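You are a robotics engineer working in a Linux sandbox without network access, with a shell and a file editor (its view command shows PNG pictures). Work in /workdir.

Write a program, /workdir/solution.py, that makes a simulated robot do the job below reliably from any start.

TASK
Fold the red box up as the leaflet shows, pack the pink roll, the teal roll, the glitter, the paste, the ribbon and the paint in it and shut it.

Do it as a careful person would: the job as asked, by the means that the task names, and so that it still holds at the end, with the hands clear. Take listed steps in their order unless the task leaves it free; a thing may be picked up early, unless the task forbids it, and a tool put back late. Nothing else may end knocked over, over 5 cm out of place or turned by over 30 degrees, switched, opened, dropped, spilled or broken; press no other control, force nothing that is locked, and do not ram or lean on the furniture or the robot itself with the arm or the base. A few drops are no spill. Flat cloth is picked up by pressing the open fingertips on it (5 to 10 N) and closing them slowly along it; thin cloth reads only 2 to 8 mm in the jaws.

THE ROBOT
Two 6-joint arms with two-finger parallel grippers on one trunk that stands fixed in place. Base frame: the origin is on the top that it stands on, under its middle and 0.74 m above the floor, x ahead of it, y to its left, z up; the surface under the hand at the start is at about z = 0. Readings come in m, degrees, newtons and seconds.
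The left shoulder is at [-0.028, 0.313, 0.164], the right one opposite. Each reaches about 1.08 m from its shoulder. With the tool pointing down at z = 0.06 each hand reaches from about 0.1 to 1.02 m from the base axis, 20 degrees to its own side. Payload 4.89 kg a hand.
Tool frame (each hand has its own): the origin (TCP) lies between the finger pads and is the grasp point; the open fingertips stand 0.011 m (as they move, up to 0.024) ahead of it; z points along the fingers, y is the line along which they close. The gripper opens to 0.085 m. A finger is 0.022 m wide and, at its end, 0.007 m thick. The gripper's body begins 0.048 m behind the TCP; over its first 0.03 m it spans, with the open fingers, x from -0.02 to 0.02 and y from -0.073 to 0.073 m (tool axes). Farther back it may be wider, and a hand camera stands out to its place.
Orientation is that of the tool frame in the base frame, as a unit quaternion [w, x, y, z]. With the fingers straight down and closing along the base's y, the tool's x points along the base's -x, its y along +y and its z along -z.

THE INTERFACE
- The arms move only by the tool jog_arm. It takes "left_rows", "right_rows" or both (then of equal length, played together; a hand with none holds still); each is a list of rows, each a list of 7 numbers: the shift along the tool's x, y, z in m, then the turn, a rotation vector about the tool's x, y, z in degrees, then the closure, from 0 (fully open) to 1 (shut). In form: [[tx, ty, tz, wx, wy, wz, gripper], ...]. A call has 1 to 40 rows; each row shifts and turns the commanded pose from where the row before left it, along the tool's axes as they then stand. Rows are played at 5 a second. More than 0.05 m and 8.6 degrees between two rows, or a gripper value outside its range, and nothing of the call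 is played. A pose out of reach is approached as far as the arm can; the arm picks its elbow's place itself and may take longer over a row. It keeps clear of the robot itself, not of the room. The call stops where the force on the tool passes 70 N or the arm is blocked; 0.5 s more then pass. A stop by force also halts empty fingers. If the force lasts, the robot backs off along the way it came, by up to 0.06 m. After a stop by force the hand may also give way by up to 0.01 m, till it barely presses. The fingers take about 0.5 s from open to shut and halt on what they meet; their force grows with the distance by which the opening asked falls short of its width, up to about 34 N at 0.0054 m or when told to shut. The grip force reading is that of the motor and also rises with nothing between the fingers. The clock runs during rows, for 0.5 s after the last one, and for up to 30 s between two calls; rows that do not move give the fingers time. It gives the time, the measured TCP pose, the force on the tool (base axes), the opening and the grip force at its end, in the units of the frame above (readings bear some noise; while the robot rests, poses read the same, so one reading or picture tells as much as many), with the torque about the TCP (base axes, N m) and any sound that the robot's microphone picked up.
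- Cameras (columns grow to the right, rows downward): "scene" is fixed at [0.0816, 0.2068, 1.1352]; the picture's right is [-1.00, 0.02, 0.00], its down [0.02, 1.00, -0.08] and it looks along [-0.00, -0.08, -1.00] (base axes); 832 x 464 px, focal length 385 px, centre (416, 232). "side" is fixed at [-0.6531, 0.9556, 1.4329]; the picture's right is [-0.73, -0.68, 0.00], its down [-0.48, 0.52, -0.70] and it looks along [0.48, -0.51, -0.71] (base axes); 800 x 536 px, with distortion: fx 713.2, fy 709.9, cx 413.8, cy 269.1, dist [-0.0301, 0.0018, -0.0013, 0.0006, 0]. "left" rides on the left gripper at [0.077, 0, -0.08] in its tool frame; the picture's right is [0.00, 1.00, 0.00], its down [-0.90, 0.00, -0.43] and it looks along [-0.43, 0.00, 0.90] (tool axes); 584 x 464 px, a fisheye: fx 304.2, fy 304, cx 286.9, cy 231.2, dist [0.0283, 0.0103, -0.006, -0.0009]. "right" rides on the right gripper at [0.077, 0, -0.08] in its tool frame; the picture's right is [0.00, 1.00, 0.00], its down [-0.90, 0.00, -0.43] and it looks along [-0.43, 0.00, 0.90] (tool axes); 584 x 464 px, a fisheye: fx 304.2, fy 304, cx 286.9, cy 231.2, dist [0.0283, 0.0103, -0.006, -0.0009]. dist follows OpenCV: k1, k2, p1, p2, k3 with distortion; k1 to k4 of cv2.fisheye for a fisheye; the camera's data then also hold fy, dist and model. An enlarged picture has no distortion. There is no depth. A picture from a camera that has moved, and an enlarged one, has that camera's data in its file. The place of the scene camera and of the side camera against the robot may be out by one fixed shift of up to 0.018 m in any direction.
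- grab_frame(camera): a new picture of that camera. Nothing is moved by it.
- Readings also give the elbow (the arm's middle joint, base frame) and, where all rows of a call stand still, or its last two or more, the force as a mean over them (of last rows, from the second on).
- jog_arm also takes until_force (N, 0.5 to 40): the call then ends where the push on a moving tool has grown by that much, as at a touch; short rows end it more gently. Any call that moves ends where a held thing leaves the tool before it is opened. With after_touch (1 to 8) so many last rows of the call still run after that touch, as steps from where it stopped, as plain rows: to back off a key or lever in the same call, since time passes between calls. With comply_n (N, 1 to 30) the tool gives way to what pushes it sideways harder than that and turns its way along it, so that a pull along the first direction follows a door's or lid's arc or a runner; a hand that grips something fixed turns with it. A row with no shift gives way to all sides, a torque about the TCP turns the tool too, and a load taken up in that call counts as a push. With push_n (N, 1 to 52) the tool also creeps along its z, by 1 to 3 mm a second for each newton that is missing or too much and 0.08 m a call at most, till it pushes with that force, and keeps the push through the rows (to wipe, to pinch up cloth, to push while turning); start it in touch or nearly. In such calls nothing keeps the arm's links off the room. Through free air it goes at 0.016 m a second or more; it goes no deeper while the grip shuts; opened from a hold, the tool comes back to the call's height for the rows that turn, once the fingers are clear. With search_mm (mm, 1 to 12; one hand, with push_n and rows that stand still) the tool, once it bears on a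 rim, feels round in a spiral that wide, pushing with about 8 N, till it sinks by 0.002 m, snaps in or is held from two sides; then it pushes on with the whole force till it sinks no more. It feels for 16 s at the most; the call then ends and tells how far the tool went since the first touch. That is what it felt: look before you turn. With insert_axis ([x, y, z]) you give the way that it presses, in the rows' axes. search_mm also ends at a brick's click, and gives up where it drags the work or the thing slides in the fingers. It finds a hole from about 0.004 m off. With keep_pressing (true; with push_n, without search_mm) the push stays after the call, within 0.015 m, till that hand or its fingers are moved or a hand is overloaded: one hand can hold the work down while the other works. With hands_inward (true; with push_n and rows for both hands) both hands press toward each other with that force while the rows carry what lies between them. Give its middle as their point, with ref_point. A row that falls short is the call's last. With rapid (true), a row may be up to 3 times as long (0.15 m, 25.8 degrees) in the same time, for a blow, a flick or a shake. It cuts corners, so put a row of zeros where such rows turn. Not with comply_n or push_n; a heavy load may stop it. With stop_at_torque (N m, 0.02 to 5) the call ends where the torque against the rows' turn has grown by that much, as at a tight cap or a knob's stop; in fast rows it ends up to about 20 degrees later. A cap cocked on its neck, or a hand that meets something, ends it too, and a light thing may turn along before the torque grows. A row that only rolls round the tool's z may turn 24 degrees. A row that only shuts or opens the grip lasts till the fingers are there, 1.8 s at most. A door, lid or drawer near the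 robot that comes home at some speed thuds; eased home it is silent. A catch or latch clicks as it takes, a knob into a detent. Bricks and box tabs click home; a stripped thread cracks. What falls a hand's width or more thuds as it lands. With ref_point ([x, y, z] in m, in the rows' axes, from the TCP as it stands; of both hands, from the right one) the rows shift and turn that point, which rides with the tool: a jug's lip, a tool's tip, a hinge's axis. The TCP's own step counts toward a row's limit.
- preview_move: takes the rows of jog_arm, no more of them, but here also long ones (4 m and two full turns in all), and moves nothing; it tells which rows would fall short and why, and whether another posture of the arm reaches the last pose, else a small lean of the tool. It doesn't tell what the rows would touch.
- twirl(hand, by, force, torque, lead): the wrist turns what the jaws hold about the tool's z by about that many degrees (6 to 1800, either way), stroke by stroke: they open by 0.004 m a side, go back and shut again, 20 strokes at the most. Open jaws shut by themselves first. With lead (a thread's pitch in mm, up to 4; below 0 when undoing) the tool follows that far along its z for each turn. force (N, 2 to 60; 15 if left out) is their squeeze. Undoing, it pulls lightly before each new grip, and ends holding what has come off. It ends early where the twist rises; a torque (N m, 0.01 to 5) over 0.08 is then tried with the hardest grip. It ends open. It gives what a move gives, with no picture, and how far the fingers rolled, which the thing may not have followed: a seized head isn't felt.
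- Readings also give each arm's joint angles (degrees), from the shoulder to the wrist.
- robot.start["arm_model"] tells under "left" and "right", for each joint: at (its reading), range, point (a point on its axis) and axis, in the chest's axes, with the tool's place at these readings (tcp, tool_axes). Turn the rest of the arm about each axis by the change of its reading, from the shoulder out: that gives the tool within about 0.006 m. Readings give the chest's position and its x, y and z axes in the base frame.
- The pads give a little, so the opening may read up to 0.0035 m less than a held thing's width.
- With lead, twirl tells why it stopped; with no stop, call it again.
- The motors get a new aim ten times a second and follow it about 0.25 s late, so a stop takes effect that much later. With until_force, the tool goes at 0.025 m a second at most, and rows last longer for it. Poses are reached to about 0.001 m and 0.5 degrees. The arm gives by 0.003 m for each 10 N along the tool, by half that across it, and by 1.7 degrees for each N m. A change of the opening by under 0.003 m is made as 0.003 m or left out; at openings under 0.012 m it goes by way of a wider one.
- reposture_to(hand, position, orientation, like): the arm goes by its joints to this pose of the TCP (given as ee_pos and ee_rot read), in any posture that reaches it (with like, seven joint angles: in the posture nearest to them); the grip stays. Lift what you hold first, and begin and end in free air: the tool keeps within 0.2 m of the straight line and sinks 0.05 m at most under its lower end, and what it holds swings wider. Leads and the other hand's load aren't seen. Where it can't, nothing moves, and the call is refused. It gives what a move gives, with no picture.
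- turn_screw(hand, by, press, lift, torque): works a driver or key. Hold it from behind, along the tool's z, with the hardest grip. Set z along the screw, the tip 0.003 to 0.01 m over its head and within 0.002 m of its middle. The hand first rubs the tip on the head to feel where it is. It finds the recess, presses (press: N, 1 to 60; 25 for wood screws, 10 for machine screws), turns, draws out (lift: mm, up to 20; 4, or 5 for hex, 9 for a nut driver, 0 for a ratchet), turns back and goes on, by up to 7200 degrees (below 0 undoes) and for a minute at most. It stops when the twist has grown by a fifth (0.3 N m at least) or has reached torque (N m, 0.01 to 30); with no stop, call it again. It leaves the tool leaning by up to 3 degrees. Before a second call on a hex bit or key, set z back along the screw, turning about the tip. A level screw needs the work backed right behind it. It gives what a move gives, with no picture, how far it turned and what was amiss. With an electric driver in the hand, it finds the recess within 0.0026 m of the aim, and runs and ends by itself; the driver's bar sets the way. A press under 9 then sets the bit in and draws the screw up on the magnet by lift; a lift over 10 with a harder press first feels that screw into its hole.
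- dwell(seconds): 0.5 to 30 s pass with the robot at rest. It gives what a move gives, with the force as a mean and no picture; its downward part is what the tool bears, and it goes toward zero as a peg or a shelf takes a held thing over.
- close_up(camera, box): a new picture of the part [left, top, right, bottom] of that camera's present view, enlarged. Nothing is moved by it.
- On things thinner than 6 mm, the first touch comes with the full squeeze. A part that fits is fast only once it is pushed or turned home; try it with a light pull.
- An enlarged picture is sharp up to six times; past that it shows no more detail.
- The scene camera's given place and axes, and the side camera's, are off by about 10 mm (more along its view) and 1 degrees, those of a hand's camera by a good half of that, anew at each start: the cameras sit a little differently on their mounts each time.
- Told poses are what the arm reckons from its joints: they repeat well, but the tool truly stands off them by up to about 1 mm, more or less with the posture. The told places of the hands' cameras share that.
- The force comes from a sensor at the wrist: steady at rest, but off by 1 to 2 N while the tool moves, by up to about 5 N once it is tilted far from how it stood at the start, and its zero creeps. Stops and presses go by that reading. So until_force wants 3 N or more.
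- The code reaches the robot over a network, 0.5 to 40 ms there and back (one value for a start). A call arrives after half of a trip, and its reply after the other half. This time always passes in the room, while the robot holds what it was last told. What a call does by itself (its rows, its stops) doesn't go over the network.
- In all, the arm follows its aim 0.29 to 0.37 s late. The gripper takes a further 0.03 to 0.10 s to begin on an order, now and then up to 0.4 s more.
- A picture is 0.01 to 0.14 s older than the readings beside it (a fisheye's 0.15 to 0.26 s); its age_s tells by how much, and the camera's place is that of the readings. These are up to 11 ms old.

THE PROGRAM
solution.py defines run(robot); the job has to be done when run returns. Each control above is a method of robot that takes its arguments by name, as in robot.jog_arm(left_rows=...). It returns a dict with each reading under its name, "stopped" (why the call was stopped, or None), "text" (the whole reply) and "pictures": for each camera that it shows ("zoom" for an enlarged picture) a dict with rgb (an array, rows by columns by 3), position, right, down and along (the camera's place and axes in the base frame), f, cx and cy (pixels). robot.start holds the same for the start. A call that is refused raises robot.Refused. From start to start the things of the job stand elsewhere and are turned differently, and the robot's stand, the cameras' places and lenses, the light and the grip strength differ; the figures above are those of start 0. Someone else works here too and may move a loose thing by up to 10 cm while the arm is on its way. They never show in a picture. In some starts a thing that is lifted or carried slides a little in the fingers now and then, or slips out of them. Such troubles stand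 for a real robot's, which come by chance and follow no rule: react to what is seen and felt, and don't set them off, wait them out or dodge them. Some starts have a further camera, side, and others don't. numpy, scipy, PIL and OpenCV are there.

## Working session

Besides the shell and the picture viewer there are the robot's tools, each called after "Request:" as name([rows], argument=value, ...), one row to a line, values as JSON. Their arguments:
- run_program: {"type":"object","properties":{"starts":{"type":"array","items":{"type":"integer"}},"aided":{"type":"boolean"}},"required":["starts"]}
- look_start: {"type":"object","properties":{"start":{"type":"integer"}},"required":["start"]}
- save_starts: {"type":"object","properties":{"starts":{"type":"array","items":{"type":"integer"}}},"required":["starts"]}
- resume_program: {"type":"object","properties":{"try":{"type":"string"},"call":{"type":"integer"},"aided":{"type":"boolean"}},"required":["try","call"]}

Start 0 reads:
time: 0.0
left_ee_pos: [0.3878, -0.0232, 0.3506]
left_ee_rot: [0.0, 0.0, 1.0, 0.0]
left_wrist_force: [0.0, 0.0, 0.0]
left_ft_torque: [0.0, 0.0, 0.0]
left_grip_width: 0.0853
left_grasp_force: 0.0
left_joint angles: [39.5, 5.8, 0.0, 83.4, 89.2, 90.0, 39.5]
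left_elbow: [0.088, 0.3869, 0.5869]
right_ee_pos: [0.3218, -0.3495, 0.3151]
right_ee_rot: [0.001, 0.0, 1.0, 0.0]
right_wrist_force: [0.0, 0.0, 0.0]
right_ft_torque: [0.0, 0.0, 0.0]
right_grip_width: 0.0853
right_grasp_force: 0.0
right_joint angles: [-14.6, -36.6, 0.0, 119.0, 82.5, 90.0, -14.5]
right_elbow: [-0.1828, -0.3488, 0.505]
chest position: [0.0001, 0.0, 0.164]
chest axes: [[1.0, 0.0004, 0.0], [-0.0004, 1.0, 0.0], [0.0, 0.0, 1.0]]
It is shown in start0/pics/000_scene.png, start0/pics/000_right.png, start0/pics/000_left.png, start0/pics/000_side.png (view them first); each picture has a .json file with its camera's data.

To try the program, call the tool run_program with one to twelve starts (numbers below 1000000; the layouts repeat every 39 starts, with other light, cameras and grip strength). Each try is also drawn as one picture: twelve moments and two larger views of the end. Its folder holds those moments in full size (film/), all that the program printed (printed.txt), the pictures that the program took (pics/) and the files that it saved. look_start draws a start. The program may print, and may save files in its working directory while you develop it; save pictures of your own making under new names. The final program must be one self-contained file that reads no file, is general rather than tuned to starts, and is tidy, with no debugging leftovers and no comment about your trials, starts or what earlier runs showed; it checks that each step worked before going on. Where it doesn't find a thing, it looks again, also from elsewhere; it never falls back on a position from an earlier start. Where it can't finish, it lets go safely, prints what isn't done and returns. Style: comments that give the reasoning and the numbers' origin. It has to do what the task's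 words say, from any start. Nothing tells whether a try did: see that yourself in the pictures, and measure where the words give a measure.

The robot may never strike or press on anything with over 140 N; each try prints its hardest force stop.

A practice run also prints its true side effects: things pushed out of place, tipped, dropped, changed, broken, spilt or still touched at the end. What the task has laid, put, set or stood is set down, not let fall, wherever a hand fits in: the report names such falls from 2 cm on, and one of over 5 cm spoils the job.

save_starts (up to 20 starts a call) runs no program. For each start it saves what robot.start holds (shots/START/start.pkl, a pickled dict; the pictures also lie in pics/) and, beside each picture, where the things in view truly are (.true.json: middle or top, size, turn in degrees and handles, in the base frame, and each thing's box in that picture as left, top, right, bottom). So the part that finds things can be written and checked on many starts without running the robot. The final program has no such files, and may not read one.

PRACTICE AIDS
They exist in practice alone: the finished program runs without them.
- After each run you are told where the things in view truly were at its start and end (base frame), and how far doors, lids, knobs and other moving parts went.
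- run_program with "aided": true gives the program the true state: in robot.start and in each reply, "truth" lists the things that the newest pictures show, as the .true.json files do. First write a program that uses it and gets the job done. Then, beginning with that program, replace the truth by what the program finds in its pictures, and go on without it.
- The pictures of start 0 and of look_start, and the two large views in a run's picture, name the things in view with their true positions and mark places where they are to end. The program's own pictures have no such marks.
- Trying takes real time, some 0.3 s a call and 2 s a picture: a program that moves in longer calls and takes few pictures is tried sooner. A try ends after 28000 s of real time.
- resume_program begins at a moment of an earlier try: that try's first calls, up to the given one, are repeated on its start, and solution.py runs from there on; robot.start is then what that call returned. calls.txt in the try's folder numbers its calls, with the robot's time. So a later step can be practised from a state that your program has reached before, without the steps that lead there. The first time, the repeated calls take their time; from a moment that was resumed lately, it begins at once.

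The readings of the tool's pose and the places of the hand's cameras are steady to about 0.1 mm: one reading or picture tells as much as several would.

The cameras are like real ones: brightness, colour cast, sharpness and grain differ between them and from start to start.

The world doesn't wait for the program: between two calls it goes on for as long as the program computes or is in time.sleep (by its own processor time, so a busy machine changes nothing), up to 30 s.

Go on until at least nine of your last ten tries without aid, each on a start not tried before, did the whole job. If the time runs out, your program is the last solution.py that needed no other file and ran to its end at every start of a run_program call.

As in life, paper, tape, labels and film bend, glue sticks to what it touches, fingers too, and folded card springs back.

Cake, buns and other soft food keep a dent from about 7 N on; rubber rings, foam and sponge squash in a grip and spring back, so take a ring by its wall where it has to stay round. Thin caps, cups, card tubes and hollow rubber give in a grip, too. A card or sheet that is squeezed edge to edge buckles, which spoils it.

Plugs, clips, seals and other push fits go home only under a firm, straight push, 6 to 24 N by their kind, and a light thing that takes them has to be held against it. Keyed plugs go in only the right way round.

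```bash
cd /workdir; ls -laR . | head -50; cat start0/pics/*.json; nproc; free -g; python3 -c "import numpy, scipy, cv2, PIL; print(numpy.__version__, scipy.__version__, cv2.__version__, PIL.__version__)"; pip list 2>/dev/null
```

```text
.:
total 16
drwxr-xr-x  4 agent agent 4096 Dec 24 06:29 .
drwxr-xr-x 22 root  root  4096 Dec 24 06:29 ..
drwxr-xr-x  2 agent agent 4096 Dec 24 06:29 pics
drwxr-xr-x  3 agent agent 4096 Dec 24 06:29 start0

./pics:
total 8
drwxr-xr-x 2 agent agent 4096 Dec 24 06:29 .
drwxr-xr-x 4 agent agent 4096 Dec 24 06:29 ..

./start0:
total 12
drwxr-xr-x 3 agent agent 4096 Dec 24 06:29 .
drwxr-xr-x 4 agent agent 4096 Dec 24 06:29 ..
drwxr-xr-x 2 agent agent 4096 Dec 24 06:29 pics

./start0/pics:
total 2052
drwxr-xr-x 2 agent agent   4096 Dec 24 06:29 .
drwxr-xr-x 3 agent agent   4096 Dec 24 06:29 ..
-rw-r--r-- 1 agent agent    272 Jan  1  1970 000_left.json
-rw-r--r-- 1 agent agent 416781 Jan  1  1970 000_left.png
-rw-r--r-- 1 agent agent    273 Jan  1  1970 000_right.json
-rw-r--r-- 1 agent agent 312698 Jan  1  1970 000_right.png
-rw-r--r-- 1 agent agent    197 Jan  1  1970 000_scene.json
-rw-r--r-- 1 agent agent 620513 Jan  1  1970 000_scene.png
-rw-r--r-- 1 agent agent    278 Jan  1  1970 000_side.json
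-rw-r--r-- 1 agent agent 720354 Jan  1  1970 000_side.png
{"position": [0.311, -0.0223, 0.4298], "right": [-0.0006, 1.0, -0.0011], "down": [0.9023, 0.001, 0.4312], "along": [0.4312, -0.0007, -0.9023], "f": 304.2, "cx": 286.9, "cy": 231.2, "fy": 304.0, "dist": [0.0283, 0.0103, -0.006, -0.0009], "model": "fisheye", "age_s": 0.218}{"position": [0.2457, -0.3494, 0.3956], "right": [0.0007, 1.0, -0.0008], "down": [0.9013, -0.0004, 0.4334], "along": [0.4334, -0.001, -0.9013], "f": 304.2, "cx": 286.9, "cy": 231.2, "fy": 304.0, "dist": [0.0283, 0.0103, -0.006, -0.0009], "model": "fisheye", "age_s": 0.213}{"position": [0.0816, 0.2068, 1.1352], "right": [-0.9999, 0.0163, 0.0], "down": [0.0163, 0.9968, -0.0778], "along": [-0.0013, -0.0778, -0.997], "f": 384.7, "cx": 416.0, "cy": 232.0, "age_s": 0.041}{"position": [-0.6531, 0.9556, 1.4329], "right": [-0.733, -0.6802, 0.0], "down": [-0.4847, 0.5224, -0.7016], "along": [0.4772, -0.5143, -0.7126], "f": 713.2, "cx": 413.8, "cy": 269.1, "fy": 709.9, "dist": [-0.0301, 0.0018, -0.0013, 0.0006, 0], "model": "radial", "age_s": 0.041}2
               total        used        free      shared  buff/cache   available
Mem:               3           0           3           0           0           3
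Swap:              0           0           0
2.3.5 1.16.1 4.12.0 12.3.0
```

View /workdir/start0/pics/000_scene.png

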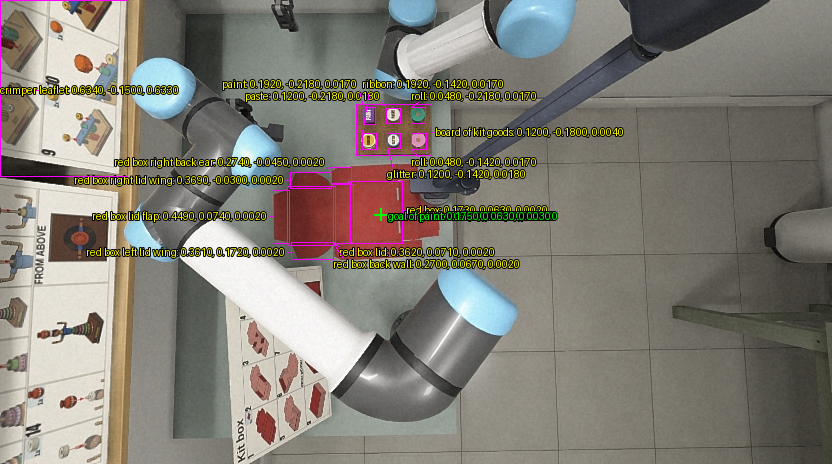

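View /workdir/start0/pics/000_side.png

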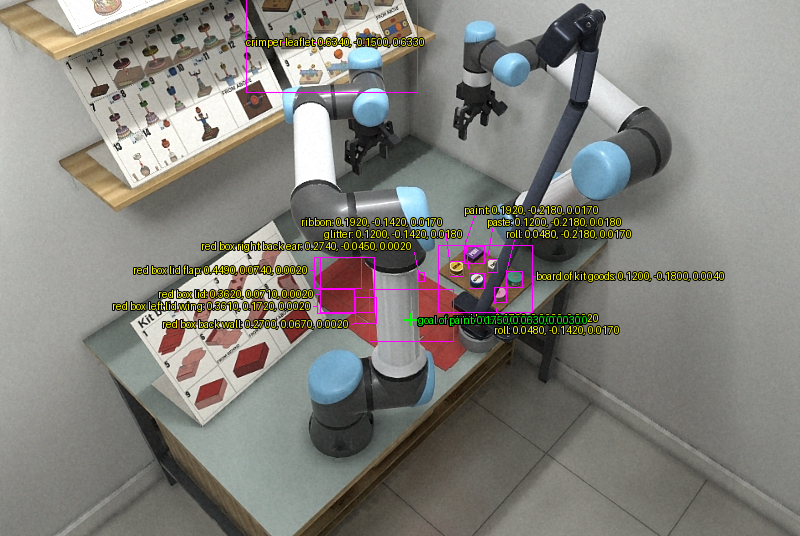

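View /workdir/start0/pics/000_left.png

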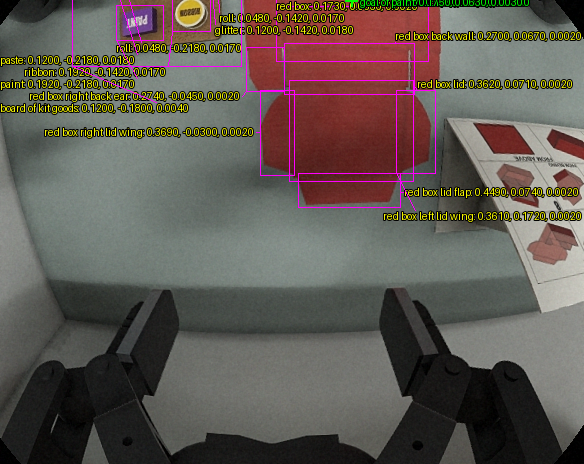

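View /workdir/start0/pics/000_right.png

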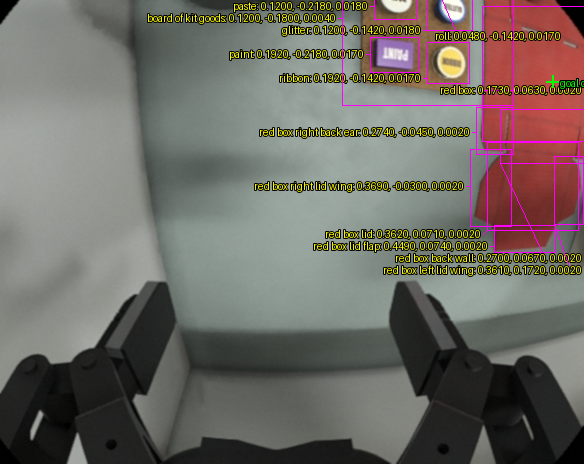

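Request:
save_starts(starts=[0,1,2,3,4,5,6,7,8,9,10,11,12,13,14,15,16,17,18,19])

```text
shots/0: start.pkl, pics/000_scene.true.json, pics/000_right.true.json, pics/000_left.true.json, pics/000_side.true.json
shots/1: start.pkl, pics/000_scene.true.json, pics/000_right.true.json, pics/000_left.true.json, pics/000_side.true.json
shots/2: start.pkl, pics/000_scene.true.json, pics/000_right.true.json, pics/000_left.true.json, pics/000_side.true.json
shots/3: start.pkl, pics/000_scene.true.json, pics/000_right.true.json, pics/000_left.true.json, pics/000_side.true.json
shots/4: start.pkl, pics/000_scene.true.json, pics/000_right.true.json, pics/000_left.true.json, pics/000_side.true.json
shots/5: start.pkl, pics/000_scene.true.json, pics/000_right.true.json, pics/000_left.true.json, pics/000_side.true.json
shots/6: start.pkl, pics/000_scene.true.json, pics/000_right.true.json, pics/000_left.true.json, pics/000_side.true.json
shots/7: start.pkl, pics/000_scene.true.json, pics/000_right.true.json, pics/000_left.true.json, pics/000_side.true.json
shots/8: start.pkl, pics/000_scene.true.json, pics/000_right.true.json, pics/000_left.true.json, pics/000_side.true.json
shots/9: start.pkl, pics/000_scene.true.json, pics/000_right.true.json, pics/000_left.true.json, pics/000_side.true.json
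shots/10: start.pkl, pics/000_scene.true.json, pics/000_right.true.json, pics/000_left.true.json, pics/000_side.true.json
shots/11: start.pkl, pics/000_scene.true.json, pics/000_right.true.json, pics/000_left.true.json, pics/000_side.true.json
shots/12: start.pkl, pics/000_scene.true.json, pics/000_right.true.json, pics/000_left.true.json, pics/000_side.true.json
shots/13: start.pkl, pics/000_scene.true.json, pics/000_right.true.json, pics/000_left.true.json, pics/000_side.true.json
shots/14: start.pkl, pics/000_scene.true.json, pics/000_right.true.json, pics/000_left.true.json, pics/000_side.true.json
shots/15: start.pkl, pics/000_scene.true.json, pics/000_right.true.json, pics/000_left.true.json, pics/000_side.true.json
shots/16: start.pkl, pics/000_scene.true.json, pics/000_right.true.json, pics/000_left.true.json, pics/000_side.true.json
shots/17: start.pkl, pics/000_scene.true.json, pics/000_right.true.json, pics/000_left.true.json, pics/000_side.true.json
shots/18: start.pkl, pics/000_scene.true.json, pics/000_right.true.json, pics/000_left.true.json, pics/000_side.true.json
shots/19: start.pkl, pics/000_scene.true.json, pics/000_right.true.json, pics/000_left.true.json, pics/000_side.true.json
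```

Request:
save_starts(starts=[20,21,22,23,24,25,26,27,28,29,30,31,32,33,34,35,36,37,38])

```text
shots/20: start.pkl, pics/000_scene.true.json, pics/000_right.true.json, pics/000_left.true.json, pics/000_side.true.json
shots/21: start.pkl, pics/000_scene.true.json, pics/000_right.true.json, pics/000_left.true.json, pics/000_side.true.json
shots/22: start.pkl, pics/000_scene.true.json, pics/000_right.true.json, pics/000_left.true.json, pics/000_side.true.json
shots/23: start.pkl, pics/000_scene.true.json, pics/000_right.true.json, pics/000_left.true.json, pics/000_side.true.json
shots/24: start.pkl, pics/000_scene.true.json, pics/000_right.true.json, pics/000_left.true.json, pics/000_side.true.json
shots/25: start.pkl, pics/000_scene.true.json, pics/000_right.true.json, pics/000_left.true.json, pics/000_side.true.json
shots/26: start.pkl, pics/000_scene.true.json, pics/000_right.true.json, pics/000_left.true.json, pics/000_side.true.json
shots/27: start.pkl, pics/000_scene.true.json, pics/000_right.true.json, pics/000_left.true.json, pics/000_side.true.json
shots/28: start.pkl, pics/000_scene.true.json, pics/000_right.true.json, pics/000_left.true.json, pics/000_side.true.json
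shots/29: start.pkl, pics/000_scene.true.json, pics/000_right.true.json, pics/000_left.true.json, pics/000_side.true.json
shots/30: start.pkl, pics/000_scene.true.json, pics/000_right.true.json, pics/000_left.true.json, pics/000_side.true.json
shots/31: start.pkl, pics/000_scene.true.json, pics/000_right.true.json, pics/000_left.true.json, pics/000_side.true.json
shots/32: start.pkl, pics/000_scene.true.json, pics/000_right.true.json, pics/000_left.true.json, pics/000_side.true.json
shots/33: start.pkl, pics/000_scene.true.json, pics/000_right.true.json, pics/000_left.true.json, pics/000_side.true.json
shots/34: start.pkl, pics/000_scene.true.json, pics/000_right.true.json, pics/000_left.true.json, pics/000_side.true.json
shots/35: start.pkl, pics/000_scene.true.json, pics/000_right.true.json, pics/000_left.true.json, pics/000_side.true.json
shots/36: start.pkl, pics/000_scene.true.json, pics/000_right.true.json, pics/000_left.true.json, pics/000_side.true.json
shots/37: start.pkl, pics/000_scene.true.json, pics/000_right.true.json, pics/000_left.true.json, pics/000_side.true.json
shots/38: start.pkl, pics/000_scene.true.json, pics/000_right.true.json, pics/000_left.true.json, pics/000_side.true.json
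```

```bash
cd /workdir; ls -R shots/0; cat shots/0/pics/000_scene.true.json; echo; python3 -c "
import pickle
d=pickle.load(open('shots/0/start.pkl','rb'))
for k,v in d.items():
    if k=='pictures':
        for c,p in v.items(): print(c,{a:(b if a!='rgb' else b.shape) for a,b in p.items()})
    else: print(k,':',v)
"
```

```text
shots/0:
pics
start.pkl

shots/0/pics:
000_left.json
000_left.png
000_left.true.json
000_right.json
000_right.png
000_right.true.json
000_scene.json
000_scene.png
000_scene.true.json
000_side.json
000_side.png
000_side.true.json
{"time_s": 0.0, "things": [{"name": "red box", "centre": [0.173, 0.063, 0.002], "size": [0.173, 0.143, 0.003], "yaw": -88.0, "tilt": 0, "foot_top_z": [0.0, 0.003], "box": [350, 181, 402, 243]}, {"name": "roll", "centre": [0.048, -0.142, 0.017], "size": [0.042, 0.042, 0.018], "yaw": -90.0, "tilt": 0, "foot_top_z": [0.008, 0.026], "box": [411, 133, 426, 149]}, {"name": "red box inside", "top": [0.175, 0.063, 0.003], "size": [0.146, 0.106], "yaw": -88.0}, {"name": "roll", "centre": [0.048, -0.218, 0.017], "size": [0.042, 0.042, 0.018], "yaw": -90.0, "tilt": 0, "foot_top_z": [0.008, 0.026], "box": [411, 107, 425, 123]}, {"name": "glitter", "centre": [0.12, -0.142, 0.018], "size": [0.039, 0.039, 0.019], "yaw": -90.0, "tilt": 0, "foot_top_z": [0.008, 0.027], "box": [387, 133, 400, 148]}, {"name": "paste", "centre": [0.12, -0.218, 0.018], "size": [0.039, 0.039, 0.019], "yaw": -90.0, "tilt": 0, "foot_top_z": [0.008, 0.027], "box": [386, 108, 400, 123]}, {"name": "ribbon", "centre": [0.192, -0.142, 0.017], "size": [0.04, 0.04, 0.018], "yaw": -90.0, "tilt": 0, "foot_top_z": [0.008, 0.026], "box": [362, 133, 376, 149]}, {"name": "paint", "centre": [0.192, -0.218, 0.017], "size": [0.046, 0.034, 0.018], "yaw": -90.0, "tilt": 0, "foot_top_z":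 [0.008, 0.026], "box": [363, 107, 375, 124]}, {"name": "red box right lid wing", "centre": [0.369, -0.03, 0.002], "handles": [[0.382, -0.046, 0.002]], "moves": "turns", "axis": [-1.0, -0.04, 0.0], "pivot": [0.366, -0.011, 0.002], "now": 0.0, "shut_open": [90.0, 0.0], "box": [290, 172, 331, 188]}, {"name": "crimper leaflet", "centre": [0.634, -0.15, 0.633], "size": [0.42, 0.193, 0.265], "yaw": -90.0, "tilt": 0, "foot_top_z": [0.5, 0.765], "box": [0, 0, 127, 176]}, {"name": "red box lid", "centre": [0.362, 0.071, 0.002], "moves": "turns", "axis": [0.04, -1.0, 0.0], "pivot": [0.295, 0.068, 0.002], "now": 0.0, "shut_open": [90.0, 0.0], "box": [287, 186, 335, 245]}, {"name": "red box lid flap", "centre": [0.449, 0.074, 0.002], "handles": [[0.463, 0.075, 0.002]], "moves": "turns", "axis": [0.04, -1.0, 0.0], "pivot": [0.428, 0.074, 0.002], "now": 0.0, "shut_open": [90.0, 0.0], "box": [273, 190, 289, 243]}, {"name": "red box right back ear", "centre": [0.274, -0.045, 0.002], "handles": [[0.296, -0.04, 0.002]], "moves": "turns", "axis": [0.04, -1.0, 0.0], "pivot": [0.246, -0.047, 0.002], "now": 0.0, "shut_open": [90.0, 0.0], "box": [331, 167, 351, 183]}, {"name": "red box back wall", "centre": [0.27, 0.067, 0.002], "moves": "turns", "axis": [0.04, -1.0, 0.0], "pivot": [0.244, 0.066, 0.002], "now": -0.0, "shut_open": [90.0, 0.0], "box": [333, 184, 353, 243]}, {"name": "red box left lid wing", "centre": [0.361, 0.172, 0.002], "handles": [[0.372, 0.188, 0.002]], "moves": "turns", "axis": [1.0, 0.04, 0.0], "pivot": [0.359, 0.153, 0.002], "now": 0.0, "shut_open": [90.0, 0.0], "box": [291, 242, 333, 259]}, {"name": "board of kit goods", "centre": [0.12, -0.18, 0.004], "size": [0.15, 0.22, 0.008], "yaw": -90.0, "tilt": 0, "foot_top_z": [0.0, 0.008], "box": [356, 104, 431, 155]}]}
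stopped : None
text : time: 0.0
left_ee_pos: [0.3878, -0.0232, 0.3506]
left_ee_rot: [0.0, 0.0, 1.0, 0.0]
left_wrist_force: [0.0, 0.0, 0.0]
left_ft_torque: [0.0, 0.0, 0.0]
left_grip_width: 0.0853
left_grasp_force: 0.0
left_joint angles: [39.5, 5.8, 0.0, 83.4, 89.2, 90.0, 39.5]
left_elbow: [0.088, 0.3869, 0.5869]
right_ee_pos: [0.3218, -0.3495, 0.3151]
right_ee_rot: [0.001, 0.0, 1.0, 0.0]
right_wrist_force: [0.0, 0.0, 0.0]
right_ft_torque: [0.0, 0.0, 0.0]
right_grip_width: 0.0853
right_grasp_force: 0.0
right_joint angles: [-14.6, -36.6, 0.0, 119.0, 82.5, 90.0, -14.5]
right_elbow: [-0.1828, -0.3488, 0.505]
chest position: [0.0001, 0.0, 0.164]
chest axes: [[1.0, 0.0004, 0.0], [-0.0004, 1.0, 0.0], [0.0, 0.0, 1.0]]
time : 0.0
left_ee_pos : [0.3878, -0.0232, 0.3506]
left_ee_rot : [0.0, 0.0, 1.0, 0.0]
left_wrist_force : [0.0, 0.0, 0.0]
left_ft_torque : [0.0, 0.0, 0.0]
left_grip_width : 0.0853
left_grasp_force : 0.0
left_joint angles : [39.5, 5.8, 0.0, 83.4, 89.2, 90.0, 39.5]
left_elbow : [0.088, 0.3869, 0.5869]
right_ee_pos : [0.3218, -0.3495, 0.3151]
right_ee_rot : [0.001, 0.0, 1.0, 0.0]
right_wrist_force : [0.0, 0.0, 0.0]
right_ft_torque : [0.0, 0.0, 0.0]
right_grip_width : 0.0853
right_grasp_force : 0.0
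right_joint angles : [-14.6, -36.6, 0.0, 119.0, 82.5, 90.0, -14.5]
right_elbow : [-0.1828, -0.3488, 0.505]
chest position : [0.0001, 0.0, 0.164]
chest axes : [[1.0, 0.0004, 0.0], [-0.0004, 1.0, 0.0], [0.0, 0.0, 1.0]]
scene {'position': array([0.0816, 0.2068, 1.1352]), 'right': array([-0.9999,  0.0163,  0.    ]), 'down': array([ 0.0163,  0.9968, -0.0778]), 'along': array([-0.0013, -0.0778, -0.997 ]), 'f': 384.7, 'cx': 416.0, 'cy': 232.0, 'age_s': 0.041, 'rgb': (464, 832, 3)}
right {'position': array([ 0.2457, -0.3494,  0.3956]), 'right': array([ 7.e-04,  1.e+00, -8.e-04]), 'down': array([ 9.013e-01, -4.000e-04,  4.334e-01]), 'along': array([ 0.4334, -0.001 , -0.9013]), 'f': 304.2, 'cx': 286.9, 'cy': 231.2, 'fy': 304.0, 'dist': array([ 0.0283,  0.0103, -0.006 , -0.0009]), 'model': 'fisheye', 'age_s': 0.213, 'rgb': (464, 584, 3)}
left {'position': array([ 0.311 , -0.0223,  0.4298]), 'right': array([-6.0e-04,  1.0e+00, -1.1e-03]), 'down': array([0.9023, 0.001 , 0.4312]), 'along': array([ 4.312e-01, -7.000e-04, -9.023e-01]), 'f': 304.2, 'cx': 286.9, 'cy': 231.2, 'fy': 304.0, 'dist': array([ 0.0283,  0.0103, -0.006 , -0.0009]), 'model': 'fisheye', 'age_s': 0.218, 'rgb': (464, 584, 3)}
side {'position': array([-0.6531,  0.9556,  1.4329]), 'right': array([-0.733 , -0.6802,  0.    ]), 'down': array([-0.4847,  0.5224, -0.7016]), 'along': array([ 0.4772, -0.5143, -0.7126]), 'f': 713.2, 'cx': 413.8, 'cy': 269.1, 'fy': 709.9, 'dist': array([-0.0301,  0.0018, -0.0013,  0.0006,  0.    ]), 'model': 'radial', 'age_s': 0.041, 'rgb': (536, 800, 3)}
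arm_model : {'left': {'at': [39.46, 5.78, 0.0, 83.41, 89.22, 90.0, 39.47], 'range': [[-170.0, 170.0], [-95.0, 112.0], [0.0, 0.0], [2.0, 164.0], [-66.0, 273.0], [-170.0, 170.0], [-175.0, 175.0]], 'point': [[0.06, 0.42, 0.0], [-0.0277, 0.3135, 0.0], [-0.0277, 0.3135, 0.0], [0.0886, 0.3874, 0.4229], [0.3912, 0.1383, 0.4284], [0.3105, 0.0402, 0.4284], [0.3878, -0.0233, 0.3285]], 'axis': [[0.0, 0.0, -1.0], [0.6355, 0.7721, 0.0], [0.0, 0.0, 0.0], [0.6355, 0.7721, 0.0], [-0.6355, -0.7721, 0.0], [0.7721, -0.6355, 0.0005], [-0.0003, 0.0004, 1.0]], 'slides': [False, False, False, False, False, False, False], 'tcp': [0.3878, -0.0234, 0.1864], 'tool_axes': [[-1.0, -0.0003, -0.0003], [-0.0003, 1.0, -0.0004], [0.0003, -0.0004, -1.0]]}, 'right': {'at': [-14.58, -36.62, 0.0, 119.01, 82.54, 89.97, -14.54], 'range': [[-170.0, 170.0], [-95.0, 112.0], [0.0, 0.0], [2.0, 164.0], [-66.0, 273.0], [-170.0, 170.0], [-175.0, 175.0]], 'point': [[0.06, -0.42, 0.0], [0.0947, -0.2864, 0.0], [0.0947, -0.2864, 0.0], [-0.1836, -0.3494, 0.3411], [0.1924, -0.4472, 0.393], [0.2244, -0.3243, 0.393], [0.3214, -0.3495, 0.2933]], 'axis': [[0.0, 0.0, 1.0], [0.2517, 0.9678, 0.0], [0.0, 0.0, 0.0], [0.2517, 0.9678, 0.0], [-0.2517, -0.9678, 0.0], [-0.9678, 0.2517, -0.0026], [0.0026, -0.0001, -1.0]], 'slides': [False, False, False, False, False, False, False], 'tcp': [0.3218, -0.3495, 0.1513], 'tool_axes': [[-1.0, 0.0007, -0.0026], [0.0007, 1.0, -0.0001], [0.0026, -0.0001, -1.0]]}}
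```

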